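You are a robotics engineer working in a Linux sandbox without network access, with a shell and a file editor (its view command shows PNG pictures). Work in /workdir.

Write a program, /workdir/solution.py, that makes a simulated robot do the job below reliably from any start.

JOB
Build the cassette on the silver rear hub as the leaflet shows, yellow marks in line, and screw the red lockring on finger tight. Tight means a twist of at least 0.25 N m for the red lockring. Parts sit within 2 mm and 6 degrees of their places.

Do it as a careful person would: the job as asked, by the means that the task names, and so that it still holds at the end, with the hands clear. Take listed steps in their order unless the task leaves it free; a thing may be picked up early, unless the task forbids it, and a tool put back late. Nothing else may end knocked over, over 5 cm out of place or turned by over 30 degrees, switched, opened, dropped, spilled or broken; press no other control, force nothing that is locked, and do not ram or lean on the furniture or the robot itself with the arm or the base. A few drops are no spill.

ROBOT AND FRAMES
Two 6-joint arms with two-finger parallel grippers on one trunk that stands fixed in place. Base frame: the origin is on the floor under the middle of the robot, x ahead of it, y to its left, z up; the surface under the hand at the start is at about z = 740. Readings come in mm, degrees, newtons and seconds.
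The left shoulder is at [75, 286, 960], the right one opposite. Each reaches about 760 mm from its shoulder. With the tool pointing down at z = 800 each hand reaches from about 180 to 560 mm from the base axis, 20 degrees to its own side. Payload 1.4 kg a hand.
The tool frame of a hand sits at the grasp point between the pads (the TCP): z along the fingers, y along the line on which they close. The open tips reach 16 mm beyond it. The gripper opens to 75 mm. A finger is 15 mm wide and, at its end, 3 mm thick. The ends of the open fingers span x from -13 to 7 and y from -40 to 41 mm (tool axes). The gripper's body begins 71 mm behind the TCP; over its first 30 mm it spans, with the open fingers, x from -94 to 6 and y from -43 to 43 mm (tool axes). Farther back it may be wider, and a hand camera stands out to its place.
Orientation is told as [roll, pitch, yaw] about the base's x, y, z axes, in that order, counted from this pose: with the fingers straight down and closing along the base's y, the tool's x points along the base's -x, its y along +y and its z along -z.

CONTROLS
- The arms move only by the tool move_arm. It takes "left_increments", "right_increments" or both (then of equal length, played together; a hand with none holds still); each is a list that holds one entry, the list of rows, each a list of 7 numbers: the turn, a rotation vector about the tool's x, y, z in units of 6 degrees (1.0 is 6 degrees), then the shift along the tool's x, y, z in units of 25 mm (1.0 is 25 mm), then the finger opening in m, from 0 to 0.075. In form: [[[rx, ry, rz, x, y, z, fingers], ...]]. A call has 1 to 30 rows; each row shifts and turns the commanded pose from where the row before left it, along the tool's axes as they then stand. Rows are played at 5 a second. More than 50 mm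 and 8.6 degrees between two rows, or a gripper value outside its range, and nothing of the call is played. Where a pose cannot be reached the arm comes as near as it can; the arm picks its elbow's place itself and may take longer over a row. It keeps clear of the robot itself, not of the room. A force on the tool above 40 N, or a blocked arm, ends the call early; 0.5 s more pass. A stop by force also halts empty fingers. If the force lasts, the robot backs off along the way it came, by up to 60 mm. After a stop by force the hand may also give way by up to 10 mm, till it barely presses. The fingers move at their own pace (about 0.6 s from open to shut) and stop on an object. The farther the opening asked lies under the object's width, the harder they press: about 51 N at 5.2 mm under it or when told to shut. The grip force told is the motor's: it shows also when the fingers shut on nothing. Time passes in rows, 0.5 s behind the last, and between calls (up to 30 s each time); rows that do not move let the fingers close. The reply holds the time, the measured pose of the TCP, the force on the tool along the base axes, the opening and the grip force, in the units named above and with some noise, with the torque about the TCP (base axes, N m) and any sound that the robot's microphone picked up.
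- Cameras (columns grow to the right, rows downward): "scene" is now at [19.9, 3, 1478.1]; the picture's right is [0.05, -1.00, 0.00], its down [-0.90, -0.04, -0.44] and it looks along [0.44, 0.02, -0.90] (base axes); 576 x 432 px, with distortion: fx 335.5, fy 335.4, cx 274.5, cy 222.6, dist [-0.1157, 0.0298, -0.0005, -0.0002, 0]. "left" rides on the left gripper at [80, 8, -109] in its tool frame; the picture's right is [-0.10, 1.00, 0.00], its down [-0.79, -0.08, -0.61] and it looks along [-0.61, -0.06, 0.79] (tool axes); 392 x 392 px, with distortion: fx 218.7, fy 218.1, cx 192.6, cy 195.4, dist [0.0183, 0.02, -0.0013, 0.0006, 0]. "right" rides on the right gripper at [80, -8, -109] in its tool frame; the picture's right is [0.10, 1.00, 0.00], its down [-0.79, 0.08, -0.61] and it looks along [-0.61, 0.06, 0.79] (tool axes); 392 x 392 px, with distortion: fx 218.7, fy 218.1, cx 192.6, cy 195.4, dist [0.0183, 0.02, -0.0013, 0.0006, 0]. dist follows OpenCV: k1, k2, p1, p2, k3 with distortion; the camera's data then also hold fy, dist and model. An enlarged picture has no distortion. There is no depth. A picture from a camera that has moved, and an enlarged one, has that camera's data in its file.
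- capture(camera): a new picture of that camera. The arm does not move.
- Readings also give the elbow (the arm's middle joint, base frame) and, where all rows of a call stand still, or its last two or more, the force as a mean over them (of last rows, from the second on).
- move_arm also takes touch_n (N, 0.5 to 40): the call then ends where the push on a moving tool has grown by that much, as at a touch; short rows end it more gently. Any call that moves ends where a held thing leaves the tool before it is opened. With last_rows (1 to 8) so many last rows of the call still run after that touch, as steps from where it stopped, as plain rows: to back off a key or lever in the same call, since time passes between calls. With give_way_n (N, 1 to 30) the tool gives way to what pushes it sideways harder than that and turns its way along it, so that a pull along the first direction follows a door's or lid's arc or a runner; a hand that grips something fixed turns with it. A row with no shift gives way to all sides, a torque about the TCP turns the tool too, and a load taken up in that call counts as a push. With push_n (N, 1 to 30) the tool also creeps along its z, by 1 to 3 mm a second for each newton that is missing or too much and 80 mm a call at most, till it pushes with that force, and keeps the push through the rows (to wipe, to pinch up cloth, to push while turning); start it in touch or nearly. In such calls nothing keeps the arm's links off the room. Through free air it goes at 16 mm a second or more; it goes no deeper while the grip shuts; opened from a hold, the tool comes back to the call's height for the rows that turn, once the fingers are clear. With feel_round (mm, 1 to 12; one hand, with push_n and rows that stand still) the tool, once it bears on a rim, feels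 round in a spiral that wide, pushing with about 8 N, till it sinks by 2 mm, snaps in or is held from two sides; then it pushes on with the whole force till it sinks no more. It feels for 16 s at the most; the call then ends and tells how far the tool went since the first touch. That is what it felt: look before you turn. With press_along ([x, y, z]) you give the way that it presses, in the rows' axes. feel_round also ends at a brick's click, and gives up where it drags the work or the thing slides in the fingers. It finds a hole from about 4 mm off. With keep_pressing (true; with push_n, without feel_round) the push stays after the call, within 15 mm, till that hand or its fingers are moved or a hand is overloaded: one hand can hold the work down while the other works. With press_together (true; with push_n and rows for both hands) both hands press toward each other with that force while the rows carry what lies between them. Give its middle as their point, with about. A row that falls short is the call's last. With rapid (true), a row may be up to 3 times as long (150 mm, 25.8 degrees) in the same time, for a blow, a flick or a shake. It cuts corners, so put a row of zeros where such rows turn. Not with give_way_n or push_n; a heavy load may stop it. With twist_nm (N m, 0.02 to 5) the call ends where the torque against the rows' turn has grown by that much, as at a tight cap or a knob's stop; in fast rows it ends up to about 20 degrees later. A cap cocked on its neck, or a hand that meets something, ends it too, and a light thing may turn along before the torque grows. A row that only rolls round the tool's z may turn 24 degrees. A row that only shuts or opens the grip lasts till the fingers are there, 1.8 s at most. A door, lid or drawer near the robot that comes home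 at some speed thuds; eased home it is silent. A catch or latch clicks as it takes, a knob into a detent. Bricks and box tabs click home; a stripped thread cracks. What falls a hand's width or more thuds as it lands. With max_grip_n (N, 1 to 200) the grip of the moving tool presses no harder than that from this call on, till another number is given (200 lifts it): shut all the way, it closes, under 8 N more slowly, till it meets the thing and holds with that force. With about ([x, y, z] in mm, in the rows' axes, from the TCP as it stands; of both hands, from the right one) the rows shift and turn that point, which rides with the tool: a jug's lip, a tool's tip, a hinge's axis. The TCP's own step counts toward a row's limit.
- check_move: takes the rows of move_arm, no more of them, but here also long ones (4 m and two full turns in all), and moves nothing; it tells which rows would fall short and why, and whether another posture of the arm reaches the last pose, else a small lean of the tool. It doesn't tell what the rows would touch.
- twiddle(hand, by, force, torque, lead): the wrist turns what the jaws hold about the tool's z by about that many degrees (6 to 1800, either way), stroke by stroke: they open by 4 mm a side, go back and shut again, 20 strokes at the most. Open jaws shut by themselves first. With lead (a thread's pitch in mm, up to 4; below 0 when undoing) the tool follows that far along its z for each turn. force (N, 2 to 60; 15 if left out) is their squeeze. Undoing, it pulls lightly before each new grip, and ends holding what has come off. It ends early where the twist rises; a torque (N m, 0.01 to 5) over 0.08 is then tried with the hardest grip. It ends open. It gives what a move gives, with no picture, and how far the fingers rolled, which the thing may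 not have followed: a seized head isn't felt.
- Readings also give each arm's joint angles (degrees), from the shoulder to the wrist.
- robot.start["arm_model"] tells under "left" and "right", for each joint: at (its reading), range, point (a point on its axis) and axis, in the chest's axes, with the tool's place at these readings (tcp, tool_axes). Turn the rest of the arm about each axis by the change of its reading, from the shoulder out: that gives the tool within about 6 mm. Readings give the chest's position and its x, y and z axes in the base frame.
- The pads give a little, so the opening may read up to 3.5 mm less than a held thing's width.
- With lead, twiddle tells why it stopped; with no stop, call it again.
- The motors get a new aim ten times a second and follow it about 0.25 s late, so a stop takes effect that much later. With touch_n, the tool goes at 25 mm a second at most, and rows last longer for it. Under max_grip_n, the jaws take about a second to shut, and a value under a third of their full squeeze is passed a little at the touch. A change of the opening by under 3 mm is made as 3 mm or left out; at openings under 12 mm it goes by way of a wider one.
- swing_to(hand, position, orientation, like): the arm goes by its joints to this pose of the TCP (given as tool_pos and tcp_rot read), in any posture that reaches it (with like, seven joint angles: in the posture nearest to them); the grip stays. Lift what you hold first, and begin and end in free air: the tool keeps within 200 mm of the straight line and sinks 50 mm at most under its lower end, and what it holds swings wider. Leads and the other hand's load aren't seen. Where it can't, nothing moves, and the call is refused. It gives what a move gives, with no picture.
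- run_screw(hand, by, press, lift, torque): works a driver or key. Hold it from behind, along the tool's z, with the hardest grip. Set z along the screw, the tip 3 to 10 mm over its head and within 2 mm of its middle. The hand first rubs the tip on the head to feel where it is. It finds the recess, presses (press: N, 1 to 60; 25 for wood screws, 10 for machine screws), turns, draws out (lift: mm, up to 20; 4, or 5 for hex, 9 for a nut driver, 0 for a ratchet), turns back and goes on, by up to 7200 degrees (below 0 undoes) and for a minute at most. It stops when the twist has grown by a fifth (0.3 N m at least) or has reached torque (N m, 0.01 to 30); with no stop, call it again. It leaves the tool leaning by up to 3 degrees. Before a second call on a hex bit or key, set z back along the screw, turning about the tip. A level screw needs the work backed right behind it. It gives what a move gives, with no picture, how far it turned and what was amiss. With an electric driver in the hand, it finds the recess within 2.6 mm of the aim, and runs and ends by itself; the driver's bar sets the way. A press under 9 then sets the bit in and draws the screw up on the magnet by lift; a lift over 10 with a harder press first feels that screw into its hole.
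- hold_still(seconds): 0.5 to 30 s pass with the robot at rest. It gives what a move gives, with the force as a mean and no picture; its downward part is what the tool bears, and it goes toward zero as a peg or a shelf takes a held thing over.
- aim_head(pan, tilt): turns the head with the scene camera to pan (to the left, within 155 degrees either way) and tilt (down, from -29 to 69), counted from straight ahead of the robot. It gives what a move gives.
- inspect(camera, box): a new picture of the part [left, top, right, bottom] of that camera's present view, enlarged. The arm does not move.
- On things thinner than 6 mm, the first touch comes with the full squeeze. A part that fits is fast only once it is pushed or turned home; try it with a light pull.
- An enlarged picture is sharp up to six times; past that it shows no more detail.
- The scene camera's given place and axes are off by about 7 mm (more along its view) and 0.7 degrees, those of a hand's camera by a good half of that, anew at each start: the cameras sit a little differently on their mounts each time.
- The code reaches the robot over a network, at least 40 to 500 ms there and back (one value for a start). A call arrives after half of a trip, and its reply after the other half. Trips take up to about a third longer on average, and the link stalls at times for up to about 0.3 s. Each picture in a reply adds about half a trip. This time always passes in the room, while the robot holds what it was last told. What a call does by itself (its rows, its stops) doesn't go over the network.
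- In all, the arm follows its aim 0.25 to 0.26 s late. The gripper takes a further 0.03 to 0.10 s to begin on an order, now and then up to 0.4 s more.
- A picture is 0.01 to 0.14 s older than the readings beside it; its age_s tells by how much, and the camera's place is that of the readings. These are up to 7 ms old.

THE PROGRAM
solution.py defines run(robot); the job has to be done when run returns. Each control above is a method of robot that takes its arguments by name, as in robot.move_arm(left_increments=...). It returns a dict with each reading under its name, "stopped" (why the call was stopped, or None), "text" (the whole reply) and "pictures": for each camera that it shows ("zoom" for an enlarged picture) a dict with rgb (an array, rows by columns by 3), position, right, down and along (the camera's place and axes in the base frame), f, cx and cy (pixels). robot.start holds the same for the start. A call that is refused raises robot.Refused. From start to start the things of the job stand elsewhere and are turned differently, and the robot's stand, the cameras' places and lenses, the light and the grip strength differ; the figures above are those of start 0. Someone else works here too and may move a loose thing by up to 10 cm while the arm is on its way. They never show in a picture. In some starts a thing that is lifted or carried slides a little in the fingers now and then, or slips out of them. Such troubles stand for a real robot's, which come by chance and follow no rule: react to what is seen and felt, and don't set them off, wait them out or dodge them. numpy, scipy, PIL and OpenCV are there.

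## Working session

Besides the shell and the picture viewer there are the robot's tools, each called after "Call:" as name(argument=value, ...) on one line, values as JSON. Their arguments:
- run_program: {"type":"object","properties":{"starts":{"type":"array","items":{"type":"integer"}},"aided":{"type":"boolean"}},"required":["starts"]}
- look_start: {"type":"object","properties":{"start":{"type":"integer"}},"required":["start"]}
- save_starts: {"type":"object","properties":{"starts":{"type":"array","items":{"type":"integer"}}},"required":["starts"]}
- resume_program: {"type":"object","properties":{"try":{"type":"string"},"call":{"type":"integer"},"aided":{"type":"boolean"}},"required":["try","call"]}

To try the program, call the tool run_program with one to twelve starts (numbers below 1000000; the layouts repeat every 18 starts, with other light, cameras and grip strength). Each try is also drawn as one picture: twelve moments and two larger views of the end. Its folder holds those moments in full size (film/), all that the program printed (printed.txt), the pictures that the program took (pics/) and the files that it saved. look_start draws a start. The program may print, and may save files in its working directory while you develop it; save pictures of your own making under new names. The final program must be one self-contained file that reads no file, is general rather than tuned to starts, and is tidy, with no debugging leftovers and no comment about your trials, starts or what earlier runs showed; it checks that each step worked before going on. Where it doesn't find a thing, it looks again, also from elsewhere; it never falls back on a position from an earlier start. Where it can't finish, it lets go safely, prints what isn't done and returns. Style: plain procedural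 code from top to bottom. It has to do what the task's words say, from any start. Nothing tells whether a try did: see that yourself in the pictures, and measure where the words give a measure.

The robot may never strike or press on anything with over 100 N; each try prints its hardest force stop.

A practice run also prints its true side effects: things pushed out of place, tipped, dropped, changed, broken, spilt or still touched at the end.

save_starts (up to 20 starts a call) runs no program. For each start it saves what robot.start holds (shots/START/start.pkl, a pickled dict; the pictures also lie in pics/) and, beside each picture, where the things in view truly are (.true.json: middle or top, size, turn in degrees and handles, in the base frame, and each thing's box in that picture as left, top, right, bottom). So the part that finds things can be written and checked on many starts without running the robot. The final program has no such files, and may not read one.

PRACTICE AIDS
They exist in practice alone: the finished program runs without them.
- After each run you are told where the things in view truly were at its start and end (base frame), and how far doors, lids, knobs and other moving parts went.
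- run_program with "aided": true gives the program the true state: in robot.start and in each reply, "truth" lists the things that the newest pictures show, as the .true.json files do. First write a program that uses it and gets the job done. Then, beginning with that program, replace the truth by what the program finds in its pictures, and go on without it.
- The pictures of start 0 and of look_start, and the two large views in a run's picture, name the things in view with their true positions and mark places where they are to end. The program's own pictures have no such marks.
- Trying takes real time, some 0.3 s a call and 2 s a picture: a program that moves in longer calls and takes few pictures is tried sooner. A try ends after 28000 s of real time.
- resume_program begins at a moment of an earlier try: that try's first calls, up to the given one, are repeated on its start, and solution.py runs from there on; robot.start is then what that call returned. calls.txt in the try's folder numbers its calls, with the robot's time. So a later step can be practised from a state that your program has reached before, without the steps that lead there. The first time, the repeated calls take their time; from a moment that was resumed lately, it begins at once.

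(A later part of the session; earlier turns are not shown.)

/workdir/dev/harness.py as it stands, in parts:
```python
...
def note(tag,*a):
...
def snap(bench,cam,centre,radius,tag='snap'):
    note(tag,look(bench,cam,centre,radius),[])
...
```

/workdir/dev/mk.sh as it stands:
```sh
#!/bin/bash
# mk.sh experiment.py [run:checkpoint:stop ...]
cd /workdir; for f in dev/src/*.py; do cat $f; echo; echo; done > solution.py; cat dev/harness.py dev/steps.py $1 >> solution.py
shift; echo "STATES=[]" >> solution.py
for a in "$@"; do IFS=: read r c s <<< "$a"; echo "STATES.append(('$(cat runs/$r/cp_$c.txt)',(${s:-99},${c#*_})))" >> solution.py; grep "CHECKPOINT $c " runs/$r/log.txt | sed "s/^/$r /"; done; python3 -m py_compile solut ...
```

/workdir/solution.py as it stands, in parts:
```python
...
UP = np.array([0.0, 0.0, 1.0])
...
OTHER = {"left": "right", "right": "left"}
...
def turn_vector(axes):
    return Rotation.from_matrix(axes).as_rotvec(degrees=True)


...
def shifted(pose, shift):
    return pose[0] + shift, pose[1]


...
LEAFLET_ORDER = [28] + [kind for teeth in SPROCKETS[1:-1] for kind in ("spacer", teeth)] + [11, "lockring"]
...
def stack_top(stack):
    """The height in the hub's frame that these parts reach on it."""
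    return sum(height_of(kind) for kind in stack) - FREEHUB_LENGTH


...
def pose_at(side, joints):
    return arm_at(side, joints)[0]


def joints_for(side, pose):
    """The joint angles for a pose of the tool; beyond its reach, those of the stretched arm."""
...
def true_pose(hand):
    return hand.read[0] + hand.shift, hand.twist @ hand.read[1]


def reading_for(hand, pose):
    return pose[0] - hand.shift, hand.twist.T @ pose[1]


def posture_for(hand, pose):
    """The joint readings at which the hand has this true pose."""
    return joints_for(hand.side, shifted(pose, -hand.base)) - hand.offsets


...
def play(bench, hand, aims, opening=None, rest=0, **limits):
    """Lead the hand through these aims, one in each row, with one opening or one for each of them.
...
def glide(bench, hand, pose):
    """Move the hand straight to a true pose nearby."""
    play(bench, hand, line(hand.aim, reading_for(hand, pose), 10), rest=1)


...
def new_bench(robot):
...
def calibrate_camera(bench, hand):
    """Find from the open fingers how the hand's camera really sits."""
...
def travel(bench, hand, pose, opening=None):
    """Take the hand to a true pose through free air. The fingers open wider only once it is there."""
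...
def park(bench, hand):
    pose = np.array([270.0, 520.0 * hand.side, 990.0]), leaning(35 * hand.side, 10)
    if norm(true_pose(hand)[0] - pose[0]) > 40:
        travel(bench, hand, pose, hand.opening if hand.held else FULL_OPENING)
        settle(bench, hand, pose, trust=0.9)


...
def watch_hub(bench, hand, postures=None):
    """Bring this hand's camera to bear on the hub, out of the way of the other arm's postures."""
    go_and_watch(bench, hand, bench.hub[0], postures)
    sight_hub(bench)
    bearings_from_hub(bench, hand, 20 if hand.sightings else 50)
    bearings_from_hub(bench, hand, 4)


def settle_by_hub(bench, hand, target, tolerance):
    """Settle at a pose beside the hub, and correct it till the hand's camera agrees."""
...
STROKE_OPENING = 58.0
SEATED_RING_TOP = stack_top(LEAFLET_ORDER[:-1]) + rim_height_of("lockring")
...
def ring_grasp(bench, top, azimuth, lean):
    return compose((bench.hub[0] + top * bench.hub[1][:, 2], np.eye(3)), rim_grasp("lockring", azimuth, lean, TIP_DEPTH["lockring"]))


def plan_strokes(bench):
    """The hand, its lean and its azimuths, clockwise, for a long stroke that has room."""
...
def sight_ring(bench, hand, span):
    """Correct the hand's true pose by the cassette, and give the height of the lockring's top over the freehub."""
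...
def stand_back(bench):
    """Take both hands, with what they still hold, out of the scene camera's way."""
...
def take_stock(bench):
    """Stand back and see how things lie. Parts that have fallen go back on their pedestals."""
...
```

```bash
cd /workdir; cat dev/src/40_arms.py; cat dev/src/60_travel.py
```

```text
# ---------------------------------------------------------------- the arms' geometry

JOINT_RANGE = np.array([[-148, 173], [-88, 118], [2, 175], [-88, 88], [2, 178], [-118, 118]], float)
UPPER_ARM, FOREARM, FOREARM_CRANK, WRIST_LINK = 264.0, 252.24, 13.761, 74.0
WRIST_TO_TCP = np.array([166.3, 0.0, -44.0])
WRIST_TO_TOOL = about("y", 90)
FULL_OPENING = 75.0
HAND, BODY, ARM, WRIST, UNLADEN = slice(46), slice(12, None), slice(42, None), slice(50, 51), slice(51)
DECK_CORNER = np.array([165.0, 430.0, 853.0])
SHOULDER_BALL = np.array([[80.0, 300.0, 960.0, 52.0]])
JOINT_FRICTION = np.array([0.35, -0.7, 0.4, 0.5, 0.45, 0.4])


def shoulder_of(side):
    return np.array([60.0, 300.0 * side, 960.0])


def arm_at(side, joints):
    """The tool's pose at these joint angles, and the places of the elbow and the two wrist joints."""
    axes = about("z", -side * joints[0])
    shoulder = shoulder_of(side) + axes @ [20, 0, 0]
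    axes = axes @ about("y", joints[1])
    elbow = shoulder + axes @ [0, 0, UPPER_ARM]
    axes = axes @ about("y", joints[2] - 90)
    pitch_joint = elbow + axes @ [245, 0, 60]
    axes = axes @ about("y", joints[3])
    wrist = pitch_joint + axes @ [WRIST_LINK, 0, 0]
    axes = axes @ about("z", side * (joints[4] - 90)) @ about("x", -side * joints[5])
    return (wrist + axes @ WRIST_TO_TCP, axes @ WRIST_TO_TOOL), (elbow, pitch_joint, wrist)


def pose_at(side, joints):
    return arm_at(side, joints)[0]


def joints_for(side, pose):
    """The joint angles for a pose of the tool; beyond its reach, those of the stretched arm."""
    axes = pose[1] @ WRIST_TO_TOOL.T
    wrist = pose[0] - axes @ WRIST_TO_TCP - shoulder_of(side)
    axes = about("z", -bearing(wrist)) @ axes
    pitch = np.arctan2(-axes[2, 0], axes[0, 0])
    yaw = np.degrees(np.arcsin(np.clip(axes[1, 0], -1, 1)))
    roll = np.degrees(np.arctan2(-axes[1, 2], axes[1, 1]))
    out = norm(wrist[:2]) - 20 - WRIST_LINK * np.cos(pitch)
    rise = wrist[2] + WRIST_LINK * np.sin(pitch)
    bend = np.arccos(np.clip((out ** 2 + rise ** 2 - UPPER_ARM ** 2 - FOREARM ** 2) / (2 * UPPER_ARM * FOREARM), -1, 1))
    lift = np.degrees(np.arctan2(out, rise) - np.arctan2(FOREARM * np.sin(bend), UPPER_ARM + FOREARM * np.cos(bend)))
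    elbow = np.degrees(bend) + FOREARM_CRANK
    return np.array([-side * bearing(wrist), lift, elbow, wrap(np.degrees(pitch) - lift - elbow + 90),
                     90 + side * yaw, -side * roll])


def room_of(joints):
    """How far a posture is from the joints' limits, the stretched arm, a wrist over the shoulder and the robot's own body."""
    lift, forearm, pitch = np.radians(np.cumsum(joints[1:4]) - [0, FOREARM_CRANK, 0])
    out = UPPER_ARM * np.sin(lift) + FOREARM * np.sin(forearm) + WRIST_LINK * np.sin(pitch)
    room = min((joints - JOINT_RANGE[:, 0]).min(), (JOINT_RANGE[:, 1] - joints).min(), (joints[2] - 30) / 1.5, (out - 80) / 3)
    if room < 0:
        return room
    balls = balls_at(1, joints, 40.0)
    return min(room, (gap_to_deck(balls) - 8) / 1.5, gap_between(balls[HAND], SHOULDER_BALL) / 1.5)


def leaning(azimuth, lean):
    """Tool axes with the fingers leaning from straight down toward azimuth, closing level."""
    return about("z", azimuth) @ about("y", -lean) @ HAND_DOWN


@cache
def hand_balls(side, opening):
    """Balls (middle and radius, in the tool's frame) that stand for the fingers, the gripper and its camera."""
    balls = [(x, s * (opening / 2 + y), z, y) for s in (1, -1)
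             for x, z, y in ((5, 14, 2), (-3, 14, 2), (3, -10, 4), (-22, -10, 4), (-2, -35, 9), (-40, -35, 9))]
    balls += [(x, y, z, 3) for x in (-91, -68, -44, -20, 3) for y in (-40, 0, 40) for z in (-65, -98)]
    balls += [(-44, 0, z, 32) for z in (-120, -160)] + [(86, 9 * side, -118, 22), (35, 0, -115, 22)]
    return np.array(balls, float)


def balls_at(side, joints, opening):
    (place, axes), (elbow, pitch_joint, wrist) = arm_at(side, joints)
    balls = hand_balls(side, opening)
    links = [elbow + (pitch_joint - elbow) * f for f in (0.25, 0.5, 0.75, 1.0)] + [wrist]
    return np.vstack([np.column_stack([balls[:, :3] @ axes.T + place, balls[:, 3]]),
                      np.column_stack([links, [42, 42, 45, 50, 42]])])


def arm_balls(hand, joints, opening):
    return balls_at(hand.side, joints + hand.offsets, opening) + [*hand.base, 0]


def gap_to_posts(balls, posts):
    """The least gap between balls and upright posts, given as rows of x, y, top and radius."""
    beside = np.linalg.norm(balls[:, None, :2] - posts[:, :2], axis=2) - posts[:, 3]
    above = balls[:, None, 2] - posts[:, 2]
    gap = np.where((beside > 0) & (above > 0), np.hypot(beside, above), np.maximum(beside, above))
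    return float((gap - balls[:, 3:]).min())


def gap_to_deck(balls):
    """The least gap between balls and the deck that the robot's arms stand on."""
    beyond = np.column_stack([balls[:, 0], np.abs(balls[:, 1]), balls[:, 2]]) - DECK_CORNER
    return float((np.linalg.norm(beyond.clip(0), axis=1) + beyond.max(1).clip(None, 0) - balls[:, 3]).min())


def gap_between(balls, others):
    return float((np.linalg.norm(balls[:, None, :3] - others[:, :3], axis=2) - balls[:, 3:] - others[:, 3]).min())


def gap_to_sight(balls, eye, target):
    """The least gap between balls and the line of sight from eye to target."""
    way = unit(target - eye)
    along = ((balls[:, :3] - eye) @ way).clip(0, norm(target - eye))
    return float((np.linalg.norm(balls[:, :3] - eye - along[:, None] * way, axis=1) - balls[:, 3]).min())


# ---------------------------------------------------------------- moving a hand
# True poses are those in the scene camera's frame. A hand keeps the pose it was last told (aim), the pose
# it reads, and how its true pose differs from that just now (shift, twist). From all its sightings it
# learns how far its joints are off their readings (offsets) and its shoulder off its place (base).

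SIGHTING_NOISE = np.array([2, 2, 2, 0.6, 0.6, 0.6])
LIKELY_ERRORS = np.array([0.7, 0.8, 1.3, 2.5, 2.5, 2.5, 9, 9, 7])


def new_hand(name):
    return SimpleNamespace(name=name, side=SIDE[name], aim=None, read=None, opening=FULL_OPENING, width=FULL_OPENING,
                           shift=np.zeros(3), twist=np.eye(3), sightings={}, offsets=np.zeros(6), base=np.zeros(3),
                           mount=None, held=None)


def note_readings(bench, reply):
    for hand in bench.hands.values():
        if hand.name + "_tool_pos" in reply:
            axes = Rotation.from_euler("xyz", reply[hand.name + "_tcp_rot"], degrees=True).as_matrix() @ HAND_DOWN
            hand.read = np.array(reply[hand.name + "_tool_pos"], float), axes
            hand.width = reply[hand.name + "_width"]
            hand.force = np.array(reply.get(hand.name + "_mean force", reply[hand.name + "_wrist_force"]), float)  # note
            hand.torque = np.array(reply[hand.name + "_torque"], float)  # note
    return reply


def true_pose(hand):
    return hand.read[0] + hand.shift, hand.twist @ hand.read[1]


def reading_for(hand, pose):
    return pose[0] - hand.shift, hand.twist.T @ pose[1]


def posture_for(hand, pose):
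    """The joint readings at which the hand has this true pose."""
    return joints_for(hand.side, shifted(pose, -hand.base)) - hand.offsets


def pose_of(hand, joints):
    """The hand's true pose at these joint readings."""
    return shifted(pose_at(hand.side, joints + hand.offsets), hand.base)


def set_true_pose(hand, pose):
    hand.shift, hand.twist = pose[0] - hand.read[0], pose[1] @ hand.read[1].T


def learn_true_pose(hand, pose):
    set_true_pose(hand, pose)
    joints = joints_for(hand.side, hand.read)
    slopes = [difference(pose_at(hand.side, joints + step), pose_at(hand.side, joints)) * 100 for step in np.eye(6) / 100]
    equations = np.column_stack([*slopes, np.eye(6, 3), difference(pose, hand.read)]) / SIGHTING_NOISE[:, None]
    hand.sightings[tuple(joints // 30)] = equations
    rows = np.vstack([*hand.sightings.values(), np.eye(9, 10) / LIKELY_ERRORS[:, None]])
    hand.offsets, hand.base = np.split(np.linalg.lstsq(rows[:, :9], rows[:, 9], rcond=None)[0], [6])


def line(start, end, step=25.0, swing=5.0):
    """Poses along the straight way from start to end, one for each row."""
    count = max(1, int(np.ceil(max(norm(end[0] - start[0]) / step, norm(turn_vector(end[1] @ start[1].T)) / swing))))
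    return [between(start, end, share) for share in np.arange(1, count + 1) / count]


def play(bench, hand, aims, opening=None, rest=0, **limits):
    """Lead the hand through these aims, one in each row, with one opening or one for each of them.
    Tells whether the twist limit ended the move; any other early stop is trouble."""
    openings = np.broadcast_to(hand.opening if opening is None else opening, max(len(aims), 1))
    steps = [(aim, width) for start, end, width in zip([hand.aim] + aims, aims, openings)
             for aim in line(start, end, 48, 8.4)]
    steps += [(aims[-1] if aims else hand.aim, openings[-1])] * rest
    for first in range(0, len(steps), 30):
        rows = []
        for aim, hand.opening in steps[first:first + 30]:
            shift, rotation = relative(hand.aim, aim)
            rows.append([float(v) for v in (*turn_vector(rotation) / 6, *shift / 25, hand.opening / 1000)])
            hand.aim = aim
        reply = note_readings(bench, bench.robot.move_arm(**{hand.name + "_increments": [rows]}, **limits))
        if reply["stopped"] or "out of reach" in reply["text"]:
            hand.aim = hand.read
            if "torque grew" in str(reply["stopped"]):
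                return True
            raise Trouble(f"the {hand.name} arm was {reply['stopped'] or 'short of its aim'}")
    return False


def glide(bench, hand, pose):
    """Move the hand straight to a true pose nearby."""
    play(bench, hand, line(hand.aim, reading_for(hand, pose), 10), rest=1)


def trembling(hand, aims, strengths):
    """The same aims with a tremble of the joints on them, about as large as friction lets them trail."""
    postures = [joints_for(hand.side, aim) + JOINT_FRICTION * strength * (-1) ** row
                for row, (aim, strength) in enumerate(zip(aims, np.broadcast_to(strengths, len(aims))))]
    return [pose_at(hand.side, joints.clip(*JOINT_RANGE.T)) for joints in postures]


def settle(bench, hand, pose, trust=0.5):
    """Move to a true pose and shake the joints' friction out there. The reading then tells where the aim lies."""
    way = line(hand.aim, reading_for(hand, pose), 8, 3)
    aims = trembling(hand, way + way[-1:] * 13, np.r_[np.full(len(way) - 1, 1.8), np.linspace(1.8, 0.5, 14)])
    play(bench, hand, aims + way[-1:])
    note("settled", difference(hand.read, hand.aim))
    hand.aim = between(hand.aim, hand.read, trust)
# ---------------------------------------------------------------- ways through free air

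SAFE_GAP = 18.0
LEAST_GAP = 11.0
ARMS_APART = 78.0
LEAFLET_STEPS = ((105, 50), (135, 120), (170, 260))


def part_posts(parts):
    return [(*part.pose[0][:2], part.pose[0][2] + rise_of(part) + 2, radius_of(part.kind)) for part in parts]


def pedestal_posts(bench):
    posts = []
    for home in empty_homes(bench):
        (x, y, seat), (radius, _, stub) = home.pose[0] - height_of(home.kind) * UP, pedestal_of(home.kind)
        posts += [(x, y, seat + STUB_HEIGHT, stub), (x, y, seat, radius)]
    return posts


def obstacles(bench, except_for=None):
    """Upright posts (x, y, top, radius) for the board, the parts, the empty pedestals, the hub and the leaflet."""
    posts = [(0, 0, bench.floor, 5000)] + part_posts(part for part in bench.parts if part is not except_for) + pedestal_posts(bench)
    if bench.hub is None:
        return np.array(posts + [(0, 0, TABLE_HEIGHT + 170, 5000)], float)
    x, y, top = bench.hub[0]
    posts += [(x, y, top + AXLE_HEIGHT, 18), (x, y, top - FREEHUB_LENGTH, 45)]
    posts += [(x + along, y + across, bench.floor + 15, 26) for along, across in product((-42, -14, 14, 42), repeat=2)]
    posts += [(x, y, top + level, radius_of(kind)) for kind, level in stack_levels(bench.stack)]
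    posts += [(x + behind + 5000, y, bench.floor + height, 5000) for behind, height in LEAFLET_STEPS]
    return np.array(posts, float)


def balls_of(hand, joints):
    """Balls for the arm and for what it holds."""
    balls = arm_balls(hand, joints, hand.opening)
    if hand.held is None:
        return balls
    place, axes = compose(pose_of(hand, joints), hand.held.grip)
    rim = np.vstack([polar(radius_of(hand.held.kind) * f, np.arange(0, 360, 30), -3) for f in (0.4, 0.7, 1.0)])
    return np.vstack([balls, np.column_stack([rim @ axes.T + place, np.full(len(rim), 4.0)])])


def straight_way(side, postures):
    """Postures that lead the tool in straight lines through these ones."""
    poses = [pose_at(side, joints) for joints in postures]
    between_them = [pose for a, b in zip(poses, poses[1:]) for pose in line(a, b, 20, 6)]
    return np.array(postures[:1] + [joints_for(side, pose) for pose in between_them])


def paced(side, postures):
    """One posture for each row along the way through these ones, eased at both ends."""
    fine = np.vstack([postures[0]] + [np.linspace(a, b, 2 + int(np.abs(b - a).max() / 10))[1:]
                                      for a, b in zip(postures, postures[1:])])
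    places = np.array([pose_at(side, joints)[0] for joints in fine])
    steps = np.maximum(np.abs(np.diff(fine, axis=0)).max(1) / 5, np.linalg.norm(np.diff(places, axis=0), axis=1) / 25)
    length = np.r_[0, np.cumsum(steps)]
    shares = np.linspace(0, 1, 3 + int(length[-1]))[1:]
    marks = length[-1] * (shares - 0.06 * np.sin(2 * np.pi * shares))
    return np.column_stack([np.interp(marks, length, angles) for angles in fine.T])


def raised(side, joints, lift):
    return joints_for(side, shifted(pose_at(side, joints), max(lift, 0) * UP))


def plain_ways(side, start, end):
    """Ways from one posture to another, straight or over a higher stop, shortest first."""
    low, high = (pose_at(side, joints)[0][2] for joints in (start, end))
    stops = [[]] + [[raised(side, (start + end) / 2, lift)] for lift in (40, 80, 130)]
    for height in TABLE_HEIGHT + np.array([130, 175, 220]):
        up, down = raised(side, start, height - low), raised(side, end, height - high)
        stops += [[up], [down], [up, down]]
    ways = [[start] + way + [end] for way in stops]
    return sorted([paced(side, straight_way(side, way)) for way in ways] + [paced(side, way) for way in ways], key=len)


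def roundabout_ways(side, start, end):
    """More and more roundabout ways from one posture to another."""
    random = np.random.default_rng(0)
    for spread in np.linspace(15, 70, 10):
        ways = [[start, raised(side, start, random.uniform(0, 120)), (start + end) / 2 + random.uniform(-spread, spread, 6),
                 raised(side, end, random.uniform(0, 60)), end] for _ in range(30)]
        yield from sorted((paced(side, way) for way in ways), key=len)


def free_way(bench, hand, start, end):
    """Postures, one for each row, that keep the arm clear of the things and of the other arm.
    Where an end of the way is close to something, the gap has to grow from there, the faster the better."""
    other = bench.hands[OTHER[hand.name]]
    posts, others = obstacles(bench), balls_of(other, joints_for(other.side, other.read))

    def gaps(joints):
        balls = balls_of(hand, joints)
        return np.array([min(gap_to_posts(balls, posts), gap_to_deck(balls), gap_between(balls, others)),
                         gap_between(balls[UNLADEN], others[UNLADEN]) - ARMS_APART + SAFE_GAP])

    near_start, near_end = gaps(start) - 3, gaps(end) - 3
    least_room = min(2.0, room_of(start) - 0.5, room_of(end) - 0.5)
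    plain = plain_ways(hand.side, start, end)
    for gap, growth, ways in ((SAFE_GAP, 3.5, plain), (SAFE_GAP, 2.0, plain), (SAFE_GAP, 1.5, roundabout_ways(hand.side, start, end)),
                              (LEAST_GAP, 2.0, plain), (SAFE_GAP, 0.3, plain), (LEAST_GAP, 1.0, roundabout_ways(hand.side, start, end))):
        for way in ways:
            grown = growth * np.arange(len(way))[:, None]
            needed = np.minimum(gap, np.minimum(near_start + grown, near_end + grown[::-1]))
            if all(room_of(joints) > least_room and (gaps(joints) > least).all() for joints, least in zip(way, needed)):
                note("tier", [(18, 3.5), (18, 2), (18, 1.5), (11, 2), (18, .3), (11, 1)].index((gap, growth)))
                return way
    raise Trouble(f"there is no free way for the {hand.name} arm")


def travel(bench, hand, pose, opening=None):
    """Take the hand to a true pose through free air. The fingers open wider only once it is there."""
    opening = hand.opening if opening is None else opening
    hand.opening = min(hand.opening, opening)
    way = [pose_at(hand.side, joints) for joints in free_way(bench, hand, joints_for(hand.side, hand.aim), posture_for(hand, pose))]
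    try:
        play(bench, hand, way + way[-1:] * 2, [hand.opening] * len(way) + [opening] * 2)
    finally:
        set_true_pose(hand, pose_of(hand, joints_for(hand.side, hand.read)))


def park(bench, hand):
    pose = np.array([270.0, 520.0 * hand.side, 990.0]), leaning(35 * hand.side, 10)
    if norm(true_pose(hand)[0] - pose[0]) > 40:
        travel(bench, hand, pose, hand.opening if hand.held else FULL_OPENING)
        settle(bench, hand, pose, trust=0.9)
```

```bash
cd /workdir; cat dev/src/50_looking.py; cat dev/steps.py | head -40; ls dev/*.py; grep -a -h "torque grew" runs/057_start20[0-3]/texts.txt | cut -c1-600 | head; grep -a -h "STOPPED" runs/057_start20[0-3]/log.txt | cut -c1-400 | head
```

```text
# ---------------------------------------------------------------- looking

TABLE_HEIGHT = 740.0
PLAN_HEIGHT = TABLE_HEIGHT + 31
WORK_AREA = (190, 690), (-560, 560)
SURE_SHARE = 0.42
SPACER_SHARE = 0.48
FOUND_SHARE = 0.53
GOOD_SHARE = 0.68
CLEAR_MARK = 0.5
EDGE_ON = 0.15


def new_bench(robot):
    bench = SimpleNamespace(robot=robot, hands={name: new_hand(name) for name in SIDE}, lenses={}, hub=None, stack=[],
                            grasp=None, loose=None, parts=[], homes=[], missed=[], floor=TABLE_HEIGHT + 12)
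    note_readings(bench, robot.start)
    for camera, picture in robot.start["pictures"].items():
        bench.lenses[camera] = make_view(picture, camera_pose(picture))
    for hand in bench.hands.values():
        hand.aim = hand.read
        hand.mount = hand.given_mount = relative(hand.read, bench.lenses[hand.name]["pose"])
    return bench


def eye_of(bench, camera):
    if camera == "scene":
        return bench.lenses["scene"]["pose"]
    return compose(true_pose(bench.hands[camera]), bench.hands[camera].mount)


def hidden_by_hands(bench, eye):
    left, right = (hidden_by_hand(true_pose(hand), hand.width, eye) for hand in bench.hands.values())
    return lambda points: left(points) | right(points)


def look(bench, camera, centre, radius):
    """An enlarged view of the ball round centre."""
    lens = {**bench.lenses[camera], "pose": eye_of(bench, camera)}
    size = np.array(lens["image"].shape[1::-1], float)
    across = np.vstack([lens["pose"][1].T[:2], -lens["pose"][1].T[:2]])
    pixels = project(lens, centre + radius * across)
    half = size * np.clip((np.ptp(pixels, axis=0) / size).max() / 2, 1 / 12, 0.49)
    middle = np.clip(pixels.mean(0), half, size - half)
    box = [float(v) for v in (*(middle - half), *(middle + half))]
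    picture = bench.robot.inspect(camera=camera, box=box)["pictures"]["zoom"]
    if camera != "scene":
        hand = bench.hands[camera]
        hand.read = compose(camera_pose(picture), inverse(hand.given_mount))
    view = make_view(picture, eye_of(bench, camera))
    return {**view, "hidden": hidden_by_hands(bench, view["pose"][0])}


def aim_head(bench, pan, tilt):
    note_readings(bench, bench.robot.aim_head(pan=pan, tilt=tilt))
    picture = bench.robot.capture(camera="scene")["pictures"]["scene"]
    bench.lenses["scene"] = make_view(picture, camera_pose(picture))


def calibrate_camera(bench, hand):
    """Find from the open fingers how the hand's camera really sits."""
    hand.mount = hand.given_mount
    views = []
    for y in (-38, 38):
        view = look(bench, hand.name, compose(true_pose(hand), (np.array([3.0, y, 4.0]), np.eye(3)))[0], 22)
        views.append({**view, "pose": hand.given_mount, "hidden": None})
    guesses = [(depth * unit(hand.given_mount[0]), np.eye(3)) for depth in range(-12, 13, 2)]
    fits = [locate(views, finger_outline, guess, [5, 5, 5, 0.4, 0.4, 0.4], 10) for guess in guesses]
    tool, share = max(fits, key=lambda fit: fit[1])
    note("cal", share, tool[0], turn_vector(tool[1]))
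    if share > 0.5:
        hand.mount = relative(tool, hand.given_mount)


def leeway(span):
    """Slack, span, depth and tilt for locating a thing that may be this far from where a hand is thought to be."""
    return [span] * 3 + [1.2 + span / 6] * 3, span, span / 2, span / 4


def take_bearings(hand, seen, known, span):
    """A thing of known pose was seen at another through this hand's camera: correct the hand's true pose."""
    away = difference(seen, known)
    if norm(away[:3]) > 2 * span + 6 or norm(away[3:]) > span / 3 + 5:
        raise Trouble(f"the {hand.name} hand's camera and the scene camera disagree")
    learn_true_pose(hand, compose(known, relative(seen, true_pose(hand))))


def bearings_from_pedestal(bench, hand, home, part, span):
    """Correct the hand's true pose by a pedestal, if enough of that shows beside the part. Tells whether it did."""
    outline = pedestal_outline(home.kind)
    view = look(bench, hand.name, home.pose[0] - 10 * UP, 30 + span)
    view = hiding(view, [hidden_by_part(part.kind, part.pose, view["pose"][0])] if part else [])
    if visible_share(view, outline, home.pose) < 0.45:
        return False
    seen, share = locate([view], outline, home.pose, *leeway(span))
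    note("pedestal", view, [(outline, seen)], share, visible_share(view, outline, seen), difference(seen, home.pose))
    found = share > FOUND_SHARE and visible_share(view, outline, seen) > 0.45
    if found:
        take_bearings(hand, seen, home.pose, span)
    return found


def plan_view(bench):
    """The work area from straight above at the parts' height, one pixel to the millimetre (rows along x)."""
    xs, ys = (np.arange(*span) for span in WORK_AREA)
    points = np.stack(np.broadcast_arrays(xs[:, None], ys, PLAN_HEIGHT), -1).astype(float)
    plan, closest = np.zeros(points.shape, np.float32), np.full(points.shape[:2], np.inf)
    for x in np.linspace(*WORK_AREA[0], 5)[1::2]:
        for y in np.linspace(*WORK_AREA[1], 9)[1::2]:
            view = look(bench, "scene", np.array([x, y, PLAN_HEIGHT]), 135)
            pixels = project(view, points)
            distance = np.hypot(points[..., 0] - x, points[..., 1] - y)
            better = in_picture(view, pixels, 1) & (distance < closest)
            plan[better], closest[better] = sample(view["image"], pixels)[better], distance[better]
    return plan


def at_height(bench, spot, height):
    """Where a thing that shows at this spot of the plan view is, if it lies at that height."""
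    eye = eye_of(bench, "scene")[0]
    return eye + (np.r_[spot, PLAN_HEIGHT] - eye) * (height - eye[2]) / (PLAN_HEIGHT - eye[2])


def peaks_of(score, count, apart):
    """The highest places of a score over the plan view, as (x, y)."""
    score, found = score.copy(), []
    for _ in range(count):
        row, column = np.unravel_index(score.argmax(), score.shape)
        found.append(np.array([row + WORK_AREA[0][0], column + WORK_AREA[1][0]], float))
        score[max(row - apart, 0):row + apart, max(column - apart, 0):column + apart] = -np.inf
    return found


def disc_grid(radius):
    x, y = np.mgrid[-radius:radius + 1, -radius:radius + 1]
    return np.hypot(x, y), np.arctan2(y, x)


def correlate(image, kernel):
    return fftconvolve(image, kernel[::-1, ::-1], "same")


def teeth_score(plan, teeth):
    """How well a circle of that many teeth is centred on each place of the plan view."""
    radius, angle = disc_grid(int(radius_of(teeth)) + 2)
    band = (np.abs(radius - pitch_radius(teeth) + 1) < 2.5) * 1.0
    band /= band.sum()
    channels = np.moveaxis(np.log(plan + 10), 2, 0)
    kernel = band * np.exp(1j * teeth * angle)
    wave = sum(np.abs(correlate(c, kernel - band * kernel.sum())) ** 2 for c in channels)
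    spread = sum(correlate(c * c, band) - correlate(c, band) ** 2 for c in channels)
    return wave / (spread + 0.003)


def circle_score(image, radius, either_way=False):
    """How clearly the image rises outward across a circle of that radius round each place, or steps there either way."""
    image = cv2.GaussianBlur(image, (0, 0), 0.8)
    slope = cv2.Sobel(image, -1, 0, 1) + 1j * cv2.Sobel(image, -1, 1, 0)
    slope /= np.abs(slope) + 0.15
    distance, angle = disc_grid(int(radius) + 3)
    band, power = np.exp(-0.5 * (distance - radius) ** 2), 2 if either_way else 1
    return correlate(slope ** power, band / band.sum() * np.exp(-1j * power * angle)).real


def redness(image):
    return np.log((image[..., 0] + 10) / (image[..., 1] + 10))


def mark_turn(views, teeth, pose):
    """The turn that faces the sprocket's pose to its mark, and how much yellower it is there than where the pose
    faces now. The mark is a triangle, yellower and brighter than the metal on both sides of it. Glare can wash it
    out, but not the dark lettering that the larger sprockets have opposite it."""
    radii = (18.7, 19.6) if teeth == 11 else (20.5, 22.3, 24.0)
    mark = np.array([[(x, y + side * (x / 2 - 6), 0) for x in radii for y in (-0.6, 0, 0.6)] for side in (0, 1, -1)])
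    lettering = np.array([[(x, y + side * 7.5, 0) for x in (-20.6, -21.4, -22.2) for y in np.linspace(-2.8, 2.8, 9)]
                          for side in (0, 1, -1)])
    turns = np.arange(teeth) * 360 / teeth
    yellow = bright = dark = 0
    for view in views:
        red, green, blue = np.moveaxis(colours(view, pose, np.array([mark @ about("z", t).T for t in turns])), -1, 0)
        bright += np.median(np.sqrt(green + 10), axis=2)
        yellow += np.median(np.sqrt(green + 10) * (green - blue) / (red + green + blue + 30), axis=2)
        grey = np.sqrt(colours(view, pose, np.array([lettering @ about("z", t).T for t in turns]))[..., 1] + 10).mean(2)
        dark += np.clip(grey[:, 1:].min(1) - grey[:, 0], 0, 0.6) * (teeth >= 15)
    score = yellow + 0.2 * bright
    best = (score[:, 0] - score[:, 1:].max(1) + dark).argmax()
    return turns[best], yellow[best, 0] - yellow[0, 0]


def fit_part(views, kind, guess, slack, span, depth=0.0, tilt=0.0, clear_mark=None):
    """Find a part near its guessed pose. With clear_mark a sprocket may be turned any way,
    and its pose goes over to another tooth if the mark is at least that clear there."""
    outline, any_turn = part_outline(kind), kind in SPROCKETS and clear_mark is not None
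    pose, share = locate(views, outline, guess, slack, span, depth, tilt, 180 / kind if any_turn else 0)
    if any_turn:
        angle, clear = mark_turn(views, kind, pose)
        note("mark", wrap(angle), clear)
        if angle and clear > clear_mark:
            pose, share = refine(views, outline, (pose[0], pose[1] @ about("z", angle)), slack, (2.5, 1.5, 1.5))
    return pose, share


def fit_lying_part(bench, kind, place, depth):
    """Fit a part that lies level near place in the scene camera; gives its pose and the share matched.
    A sprocket seen before keeps its turn unless its mark clearly shows another."""
    view = look(bench, "scene", place, radius_of(kind) + 21)
    turns = [heading(part.pose[1]) for part in bench.parts if part.kind == kind]
    guess, clear_mark = (place, about("z", turns[0] if turns else 0)), CLEAR_MARK if turns else -np.inf
    pose, share = fit_part([view], kind, guess, [20, 20, depth, 1, 1, 30], 13, depth, 0, clear_mark)
    return (pose[0], about("z", heading(pose[1]))), share


def likeness(plan, kind):
    """How much each place of the plan view looks like the middle of such a part.
    A spacer is darker and greyer than the wood in its bore, but its gloss may make it brighter than the board."""
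    if kind in SPROCKETS:
        return teeth_score(plan, kind)
    if kind == "spacer":
        light, warmth = np.log(plan.mean(2) + 10), np.log((plan[..., 0] + 10) / (plan[..., 2] + 10))
        return circle_score(light, 21.6, either_way=True) - circle_score(light, 16.8) - circle_score(warmth, 16.8)
    return circle_score(redness(plan), 11.0) - circle_score(redness(plan), 20.5)


def find_parts(bench, plan, kinds):
    """Look for these parts at the likeliest places of the plan view; gives those that were found lying level."""
    found = []
    for kind in [kind for kind in (*SPROCKETS, "lockring", "spacer") if kind in kinds]:
        sprockets = [part.pose[0][2] for part in found if part.kind in SPROCKETS]
        level, depth = (np.median(sprockets), 5) if len(sprockets) > 2 else (PLAN_HEIGHT, 15)
        wanted, fits = kinds.count(kind), []
        for spot in peaks_of(likeness(plan, kind), wanted + len(bench.stack) + 8, 25):
            good = [pose for pose, share in fits if share > GOOD_SHARE]
            taken = any(norm(place[:2] - spot) < 35 for place, _ in good + [part.pose for part in found])
            on_hub = norm(at_height(bench, spot, bench.hub[0][2] - 30)[:2] - bench.hub[0][:2]) < 65
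            if len(good) < wanted and not taken and not on_hub:
                fits.append(fit_lying_part(bench, kind, at_height(bench, spot, level), depth))
        for pose, share in sorted(fits, key=lambda fit: -fit[1])[:wanted]:
            note("found", kind, pose[0], heading(pose[1]), share)
            if share > {"spacer": SPACER_SHARE, "lockring": GOOD_SHARE}.get(kind, FOUND_SHARE):
                found.append(SimpleNamespace(kind=kind, pose=pose))
    return found


def lies_on(part, home):
    return part.kind == home.kind and norm((part.pose[0] - home.pose[0])[:2]) < 12 and tilt_of(part.pose[1]) < 14


def at_home(bench, part):
    """Whether the part lies on its pedestal. A level one is taken to do so while a pedestal of its kind is still unknown."""
    homes = [home for home in bench.homes if home.kind == part.kind]
    unknown = len(homes) < LEAFLET_ORDER.count(part.kind)
    return any(lies_on(part, home) for home in homes) or unknown and tilt_of(part.pose[1]) < 5


def empty_homes(bench):
    return [home for home in bench.homes if not any(lies_on(part, home) for part in bench.parts)]


def nearest(things, place):
    return min(things, key=lambda thing: norm(thing.pose[0] - place))


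def rise_of(part):
    """How far the high side of a tipped part's rim lies over its middle."""
    return radius_of(part.kind) * norm(part.pose[1][2, :2])


def lowest_of(part):
    return part.pose[0][2] - rise_of(part) - height_of(part.kind) * part.pose[1][2, 2]


def find_hub(bench, plan):
    """The hub's pose, sought over the reddest broad patches of the plan view (its stand), or None."""
    outline = hub_outline(bench.stack)
    height, depth = (bench.hub[0][2], 1) if bench.hub else (TABLE_HEIGHT + 140, 20)
    red = (redness(plan) > np.log((plan[..., 1] + 10) / (plan[..., 2] + 10)) + 0.25).astype(np.float32)
    for spot in peaks_of(cv2.blur(red, (121, 121)), 3, 80):
        place = np.r_[spot + [10, 0], height]
        view = look(bench, "scene", place - 20 * UP, 75)
        pose, share = locate([view], outline, (place, about("z", 180)), [40, 40, depth, 1, 1, 20], 35, 0.75 * depth, 0, 30)
        if share > FOUND_SHARE:
            return pose
    return None
_nb=new_bench
def new_bench(robot): return _nb(Counting(robot))
dev/base.py
dev/dv.py
dev/e1.py
dev/e10.py
dev/e11.py
dev/e12.py
dev/e2.py
dev/e3.py
dev/e4.py
dev/e5.py
dev/e6.py
dev/e7.py
dev/e8.py
dev/e9.py
dev/e_askew.py
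dev/e_drop.py
dev/e_drop2.py
dev/e_hide.py
dev/e_ped.py
dev/e_survey.py
dev/ed.py
dev/fake.py
dev/final.py
dev/full.py
dev/harness.py
dev/kin.py
dev/lint.py
dev/mc.py
dev/mc2.py
dev/mcbase.py
dev/meas.py
dev/mont.py
dev/mot0.py
dev/pairs.py
dev/plans.py
dev/plot.py
dev/res.py
dev/show.py
dev/solution_058.py
dev/stat.py
dev/steps.py
dev/t1.py
dev/t10.py
dev/t11.py
dev/t12.py
dev/t13.py
dev/t14.py
dev/t15.py
dev/t16.py
dev/t17.py
dev/t18.py
dev/t19.py
dev/t2.py
dev/t20.py
dev/t21.py
dev/t22.py
dev/t23.py
dev/t24.py
dev/t25.py
dev/t26.py
dev/t27.py
dev/t28.py
dev/t29.py
dev/t3.py
dev/t30.py
dev/t31.py
dev/t32.py
dev/t33.py
dev/t4.py
dev/t5.py
dev/t6.py
dev/t7.py
dev/t8.py
dev/t9.py
dev/vis0.py
dev/x1.py
dev/x2.py
846  ["right joints allow a turn about the tool's z of: [100.0, -140.0]", 'stopped in row 11 (right hand): the torque grew by the amount asked; the commanded pose is now the measured one']
854  ["right joints allow a turn about the tool's z of: [130.0, -110.0]", 'stopped in row 5 (right hand): the torque grew by the amount asked; the commanded pose is now the measured one']
769  ["left joints allow a turn about the tool's z of: [60.0, -170.0]", 'stopped in row 24 (left hand): the torque grew by the amount asked; the commanded pose is now the measured one']
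779  ["left joints allow a turn about the tool's z of: [150.0, -80.0]", 'stopped in row 6 (left hand): the torque grew by the amount asked; the commanded pose is now the measured one']
768  ["left joints allow a turn about the tool's z of: [120.0, -110.0]", 'stopped in row 15 (left hand): the torque grew by the amount asked; the commanded pose is now the measured one']
774  ["left joints allow a turn about the tool's z of: [190.0, -50.0]", 'stopped in row 3 (left hand): the torque grew by the amount asked; the commanded pose is now the measured one']
832  ["right joints allow a turn about the tool's z of: [100.0, -140.0]", 'stopped in row 17 (right hand): the torque grew by the amount asked; the commanded pose is now the measured one']
838  ["right joints allow a turn about the tool's z of: [160.0, -80.0]", 'stopped in row 7 (right hand): the torque grew by the amount asked; the commanded pose is now the measured one']
[846 1701s] STOPPED stopped in row 11 (right hand): the torque grew by the amount asked; the commanded pose is now the measured one
[854 1717s] STOPPED stopped in row 5 (right hand): the torque grew by the amount asked; the commanded pose is now the measured one
[769 1424s] STOPPED stopped in row 24 (left hand): the torque grew by the amount asked; the commanded pose is now the measured one
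[779 1445s] STOPPED stopped in row 6 (left hand): the torque grew by the amount asked; the commanded pose is now the measured one
[768 1537s] STOPPED stopped in row 15 (left hand): the torque grew by the amount asked; the commanded pose is now the measured one
[774 1549s] STOPPED stopped in row 3 (left hand): the torque grew by the amount asked; the commanded pose is now the measured one
[832 1725s] STOPPED stopped in row 17 (right hand): the torque grew by the amount asked; the commanded pose is now the measured one
[838 1739s] STOPPED stopped in row 7 (right hand): the torque grew by the amount asked; the commanded pose is now the measured one
```

```bash
cd /workdir; cat > dev/e_tight.py <<'E'
def ring_truth(bench):
    r=bench.robot.capture(camera='scene')
    return [ {k:v for k,v in t.items() if k not in('box','size','handles')} for t in r.get('truth',[]) if any(n in str(t.get('name',t)) for n in ('lockring','11'))]
def probe(bench,hand,top,lean,azimuths):
    spare = np.clip(top - SEATED_RING_TOP, 0, 3) / 2
    start = ring_grasp(bench, top - spare, azimuths[0], lean)
    settle_by_hub(bench, hand, start, [2.0, 2.0, 0.9 + spare])
    note('before grip',hand.torque*100)
    play(bench, hand, [], 0.0, rest=3, max_grip_n=200)
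    note("ring grip", hand.width, true_pose(hand)[0] - start[0],hand.torque*100)
    correction = joints_for(hand.side, reading_for(hand, start)) - posture_for(hand, start)
    def aim_at(azimuth, rise):
        return pose_at(hand.side, posture_for(hand, ring_grasp(bench, top - spare + rise, azimuth, lean)) + correction)
    r0=hand.read
    for i,a in enumerate(azimuths[1:]):
        play(bench,hand,[aim_at(a,-0.5)],rest=2)
        note('step',a,turn_vector(hand.read[1]@r0[1].T),hand.torque*100,hand.force,hand.width,ring_truth(bench))
        if abs(hand.torque[2])>0.75: break
    play(bench, hand, [aim_at(a+15,0)]+[hand.aim] * 0 ,rest=1)
    play(bench, hand, [hand.aim] * 3 + [aim_at(azimuth, 4) for azimuth in azimuths[max(i-2,0)::-1]], STROKE_OPENING)
def run(robot):
    r=robot.hold_still(seconds=0.5)
    pics={}
    for c in ('scene','left','right'): pics[c]=robot.capture(camera=c)['pictures'][c]
    robot.start={**r,'pictures':pics}
    bench=new_bench(robot); bench.stack=list(LEAFLET_ORDER)
    note('truth',str(ring_truth(bench)))
    for hand in bench.hands.values(): calibrate_camera(bench, hand)
    take_stock(bench)
    for hand in bench.hands.values(): watch_hub(bench, hand)
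    hand, lean, azimuths = plan_strokes(bench)
    note("strokes", hand.name, lean, azimuths[0], azimuths[-1])
    top = stack_top(LEAFLET_ORDER) + 1
    park(bench, bench.hands[OTHER[hand.name]])
    travel(bench, hand, ring_grasp(bench, top + 30, azimuths[0], lean), STROKE_OPENING)
    top = sight_ring(bench, hand, 15)
    glide(bench, hand, ring_grasp(bench, top + 8, azimuths[0], lean))
    top = sight_ring(bench, hand, 4)
    probe(bench,hand,top,lean,azimuths)
    top = sight_ring(bench, hand, 4)
    glide(bench, hand, shifted(true_pose(hand), 40 * UP))
    stand_back(bench)
E
sed -i "s/note('step',a,/note('step',int(a),/; s/hand.width,ring_truth(bench))/hand.width,str(ring_truth(bench)))/" dev/e_tight.py
cp solution.py dev/solution_061.py; cp -r dev/src dev/src_v10
dev/mk.sh dev/e_tight.py
```

```text
(no output)
```

Call:
resume_program(try="061_start409", call=805, aided=true)

```text
start 409: the program ran to its end; ended at 1911 s after 49 calls; force stops 0; side effects: none; picture: runs/062_start409/film.png
truly, at the start (base frame, mm): twenty-eight-tooth sprocket middle [450.0, 420.0, 770.0], turned -78.0 degrees; black spacer ring middle [275.0, -30.0, 772.0], turned -90.0 degrees; twenty-four-tooth sprocket middle [455.0, 265.0, 770.0], turned -105.0 degrees; black spacer ring middle [275.0, -105.0, 772.0], turned -90.0 degrees; twenty-one-tooth sprocket middle [290.0, 430.0, 770.0], turned -70.0 degrees; black spacer ring middle [275.0, -180.0, 772.0], turned -90.0 degrees; nineteen-tooth sprocket middle [305.0, 305.0, 770.0], turned -98.0 degrees; black spacer ring middle [360.0, -30.0, 772.0], turned -90.0 degrees; seventeen-tooth sprocket middle [465.0, -45.0, 770.0], turned -76.0 degrees; black spacer ring middle [360.0, -105.0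, 772.0], turned -90.0 degrees; fifteen-tooth sprocket middle [290.0, 195.0, 770.0], turned -108.0 degrees; black spacer ring middle [360.0, -180.0, 772.0], turned -90.0 degrees; thirteen-tooth sprocket middle [470.0, -240.0, 770.0], turned -81.0 degrees; eleven-tooth sprocket middle [470.0, -148.0, 771.0], turned -102.0 degrees; red lockring middle [325.0, -255.0, 766.0], turned -90.0 degrees; silver rear hub middle [435.0, 95.0, 819.0], turned -90.0 degrees
truly, at the end (base frame, mm): twenty-eight-tooth sprocket middle [436.0, 96.0, 848.0], turned -90.0 degrees; twenty-four-tooth sprocket middle [436.0, 96.0, 853.0], turned -90.0 degrees; twenty-one-tooth sprocket middle [436.0, 96.0, 857.0], turned -91.0 degrees; nineteen-tooth sprocket middle [436.0, 96.0, 862.0], turned -90.0 degrees; seventeen-tooth sprocket middle [436.0, 96.0, 867.0], turned -90.0 degrees; fifteen-tooth sprocket middle [436.0, 96.0, 872.0], turned -90.0 degrees; thirteen-tooth sprocket middle [436.0, 96.0, 876.0], turned -90.0 degrees; eleven-tooth sprocket middle [436.0, 96.0, 880.0], turned -90.0 degrees; red lockring middle [436.0, 96.0, 881.0], turned -84.0 degrees
```

```bash
cd /workdir; grep -a -v "#" runs/062_start409/log.txt | cut -c1-420
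```

```text
[1 0s] truth [{'name': 'red lockring', 'centre': [436.0, 96.0, 881.0], 'yaw': -88.0, 'tilt': 0, 'foot_top_z': [876.0, 886.0]}]
[3 0s] cal 0.89 [-7.   0.6  4.4] [-0.1 -0.   0.2]
[5 0s] cal 0.95 [ 5.4  0.1 -6.2] [0.  0.  0.2]
[16 1816s] survey 0 [436.7  96.1 880. ] -179.72 752.00
[16 1816s] tier 0
[20 1828s] tier 0
[24 1847s] strokes left 10 45 -80
[24 1847s] tier 0
[26 1871s] settled [-0.4  0.3 -1.3  0.2 -0.   0.2]
[26 1871s] tier 0
[31 1884s] settled [-0.5 -0.4 -1.6  0.1 -0.  -0. ]
[33 1888s] settled [-0.4  1.1  0.7  0.2  0.1  0.1]
[34 1888s] before grip [-2.  4.  4.]
[35 1891s] ring grip 37.30 [0.4 0.8 1. ] [1. 2. 5.]
[37 1892s] step 40 [-0.2  0.2 -3.6] [17. 11. 29.] [ 0.8 -1.3  1.9] 37.30 [{'name': 'red lockring', 'centre': [436.0, 96.0, 881.0], 'yaw': -91.0, 'tilt': 0, 'foot_top_z': [876.0, 886.0]}]
[39 1894s] step 35 [-0.4  0.3 -4.2] [24. 10. 95.] [-0.3 -1.9  1.4] 37.30 [{'name': 'red lockring', 'centre': [436.0, 96.0, 881.0], 'yaw': -91.0, 'tilt': 0, 'foot_top_z': [876.0, 886.0]}]
[43 1901s] tier 0
[45 1910s] settled [ 0.   0.4 -0.9  0.1 -0.  -0. ]
```

```bash
cd /workdir; python3 - <<'E'
s=open('dev/e_tight.py').read()
s=s.replace("def probe(bench,hand,top,lean,azimuths):\n    spare = np.clip(top - SEATED_RING_TOP, 0, 3) / 2","def probe(bench,hand,top,lean,azimuths,higher=0):\n    spare = np.clip(top - SEATED_RING_TOP, 0, 3) / 2; top+=higher")
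s=s.replace("    probe(bench,hand,top,lean,azimuths)\n","    probe(bench,hand,top,lean,azimuths,2.0)\n")
s=s.replace("        if abs(hand.torque[2])>0.75: break\n","        if abs(hand.torque[2])>0.75: break\n    snap(bench,hand.name,bench.hub[0]+3*UP,35); snap(bench,'scene',bench.hub[0]+3*UP,40)\n")
s=s.replace("aim_at(a+15,0)","aim_at(a+5,0)")
open('dev/e_tight.py','w').write(s)
E
dev/mk.sh dev/e_tight.py; grep -n "TIP_DEPTH" dev/src/*.py | head -4; sed -n '/^def rim_grasp/,/^def /p' dev/src/70_grasps.py; sed -n '/^def settle_by_hub/,/^def /p' dev/src/8*.py; grep -n "lockring" dev/src/30_shapes.py
```

```text
dev/src/70_grasps.py:5:TIP_DEPTH = {"spacer": 1.6, "lockring": -1.0, 11: 2.5, 13: 3.3, 15: 4.5, 17: 5.0}
dev/src/70_grasps.py:59:            hold = rim_grasp(kind, azimuth, lean, TIP_DEPTH[kind])
dev/src/70_grasps.py:91:    return stack_top(bench.stack) + (3.5 if kind == "spacer" else max(1.0, TIP_DEPTH[kind] - 2.5))
dev/src/88_lockring.py:30:    return compose((bench.hub[0] + top * bench.hub[1][:, 2], np.eye(3)), rim_grasp("lockring", azimuth, lean, TIP_DEPTH["lockring"]))
def rim_grasp(kind, azimuth, lean, depth):
    """The tool's pose in the part's frame. The low corner of the leaning fingers reaches past the rim's
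    lower edge by depth, and the rim meets them in the middle of their breadth."""
    height, slope = max(depth + rim_height_of(kind) / 2, 3.0), np.tan(np.radians(max(lean, 1)))
    corner = polar(height * slope - min(height * (slope + 1 / slope) / 2, 5.5), azimuth, -rim_height_of(kind) - depth)
    axes = leaning(azimuth, lean)
    return corner - axes @ FINGER_CORNER, axes


def pinch_depth(kind):
def settle_by_hub(bench, hand, target, tolerance):
    """Settle at a pose beside the hub, and correct it till the hand's camera agrees."""
    for _ in range(8):
        settle(bench, hand, target)
        bearings_from_hub(bench, hand, 4)
        if (np.abs(target[0] - true_pose(hand)[0]) < tolerance).all():
            return


def sight_held(bench, hand, span):
7:LEAFLET_ORDER = [28] + [kind for teeth in SPROCKETS[1:-1] for kind in ("spacer", teeth)] + [11, "lockring"]
23:    return {"spacer": 21.5, "lockring": 20.0}.get(kind) or pitch_radius(kind) + 2
27:    return {"spacer": 2.85, "lockring": 10.0, 11: 4.8}.get(kind, 1.8)
31:    return {"spacer": 3.0, "lockring": 4.5}.get(kind, 1.8)
36:    return {"spacer": (19.5, 21.8, 17.0), "lockring": (14.4, 11.5, 10.4)}.get(kind, (19.5, 19.6, 15.2))
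115:    if kind == "lockring":
126:        return np.vstack([arc(stub, seat + (3.5 if kind == "lockring" else 2.3), 24, 0.7, near, 90),
156:    solids += [(20.0, level + 1, level - 10) for kind, level in stack_levels(stack) if kind == "lockring"]
160:        edges = [] if "lockring" in stack else edges
207:            found |= (share > 0) & (radius < radius_of(kind) + 1) & (radius > (11 if kind == "lockring" else 16))
```

Call:
resume_program(try="061_start409", call=805, aided=true)

```text
start 409: the program ran to its end; ended at 1909 s after 49 calls; force stops 0; side effects: none; picture: runs/063_start409/film.png
truly, at the start (base frame, mm): twenty-eight-tooth sprocket middle [450.0, 420.0, 770.0], turned -78.0 degrees; black spacer ring middle [275.0, -30.0, 772.0], turned -90.0 degrees; twenty-four-tooth sprocket middle [455.0, 265.0, 770.0], turned -105.0 degrees; black spacer ring middle [275.0, -105.0, 772.0], turned -90.0 degrees; twenty-one-tooth sprocket middle [290.0, 430.0, 770.0], turned -70.0 degrees; black spacer ring middle [275.0, -180.0, 772.0], turned -90.0 degrees; nineteen-tooth sprocket middle [305.0, 305.0, 770.0], turned -98.0 degrees; black spacer ring middle [360.0, -30.0, 772.0], turned -90.0 degrees; seventeen-tooth sprocket middle [465.0, -45.0, 770.0], turned -76.0 degrees; black spacer ring middle [360.0, -105.0, 772.0], turned -90.0 degrees; fifteen-tooth sprocket middle [290.0, 195.0, 770.0], turned -108.0 degrees; black spacer ring middle [360.0, -180.0, 772.0], turned -90.0 degrees; thirteen-tooth sprocket middle [470.0, -240.0, 770.0], turned -81.0 degrees; eleven-tooth sprocket middle [470.0, -148.0, 771.0], turned -102.0 degrees; red lockring middle [325.0, -255.0, 766.0], turned -90.0 degrees; silver rear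 hub middle [435.0, 95.0, 819.0], turned -90.0 degrees
truly, at the end (base frame, mm): twenty-eight-tooth sprocket middle [436.0, 96.0, 848.0], turned -90.0 degrees; twenty-four-tooth sprocket middle [436.0, 96.0, 853.0], turned -90.0 degrees; twenty-one-tooth sprocket middle [436.0, 96.0, 857.0], turned -91.0 degrees; nineteen-tooth sprocket middle [436.0, 96.0, 862.0], turned -90.0 degrees; seventeen-tooth sprocket middle [436.0, 96.0, 867.0], turned -90.0 degrees; fifteen-tooth sprocket middle [436.0, 96.0, 872.0], turned -90.0 degrees; thirteen-tooth sprocket middle [436.0, 96.0, 876.0], turned -90.0 degrees; eleven-tooth sprocket middle [436.0, 96.0, 880.0], turned -90.0 degrees; red lockring middle [436.0, 96.0, 881.0], turned -91.0 degrees
```

```bash
cd /workdir; grep -a -E "step|grip|snap|ring" runs/063_start409/log.txt | cut -c1-300; cat dev/show.py | head -30
```

```text
[1 0s] truth [{'name': 'red lockring', 'centre': [436.0, 96.0, 881.0], 'yaw': -88.0, 'tilt': 0, 'foot_top_z': [876.0, 886.0]}]
[28 1876s] ring #8 0.94 [ 0.  -0.   5.6]
[30 1879s] ring #10 0.89 [0.1 0.  5.7]
[34 1888s] before grip [ 0.  1. -2.]
[35 1890s] ring grip 37.30 [-0.9 -0.6 -0. ] [ 2.  6. 14.]
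[37 1892s] step 35 [-0.1  0.  -0.3] [22.  7. 81.] [ 2.3 -2.9  2.2] 37.30 [{'name': 'red lockring', 'centre': [436.0, 96.0, 881.0], 'yaw': -91.0, 'tilt': 0, 'foot_top_z': [876.0, 886.0]}]
[38 1892s] snap #13
[39 1892s] snap #14
[42 1897s] ring #16 0.87 [-0.  -0.1  5.5]
import sys,glob,cv2,numpy as np
sys.path.insert(0,'/workdir/dev')
from plot import grid
# show.py run cols n|run:n ...
def rd(R): return sorted(glob.glob(f'/workdir/runs/{R}*'))[0]
cols=int(sys.argv[2]); ims=[]
for n in sys.argv[3:]:
    R,n=n.split(':') if ':' in n else (sys.argv[1],n)
    im=cv2.imread(f'{rd(R)}/fit_{int(n):03d}.jpg')[...,::-1].copy()
    if im.shape[1]>700: lab=im[:24,:250].copy(); im=im[32:620,138:726].copy(); im[:24,:250]=lab
    s=min(500,1500//cols); ims.append(cv2.resize(im,(s,s),interpolation=cv2.INTER_AREA))
grid(ims,cols)
```

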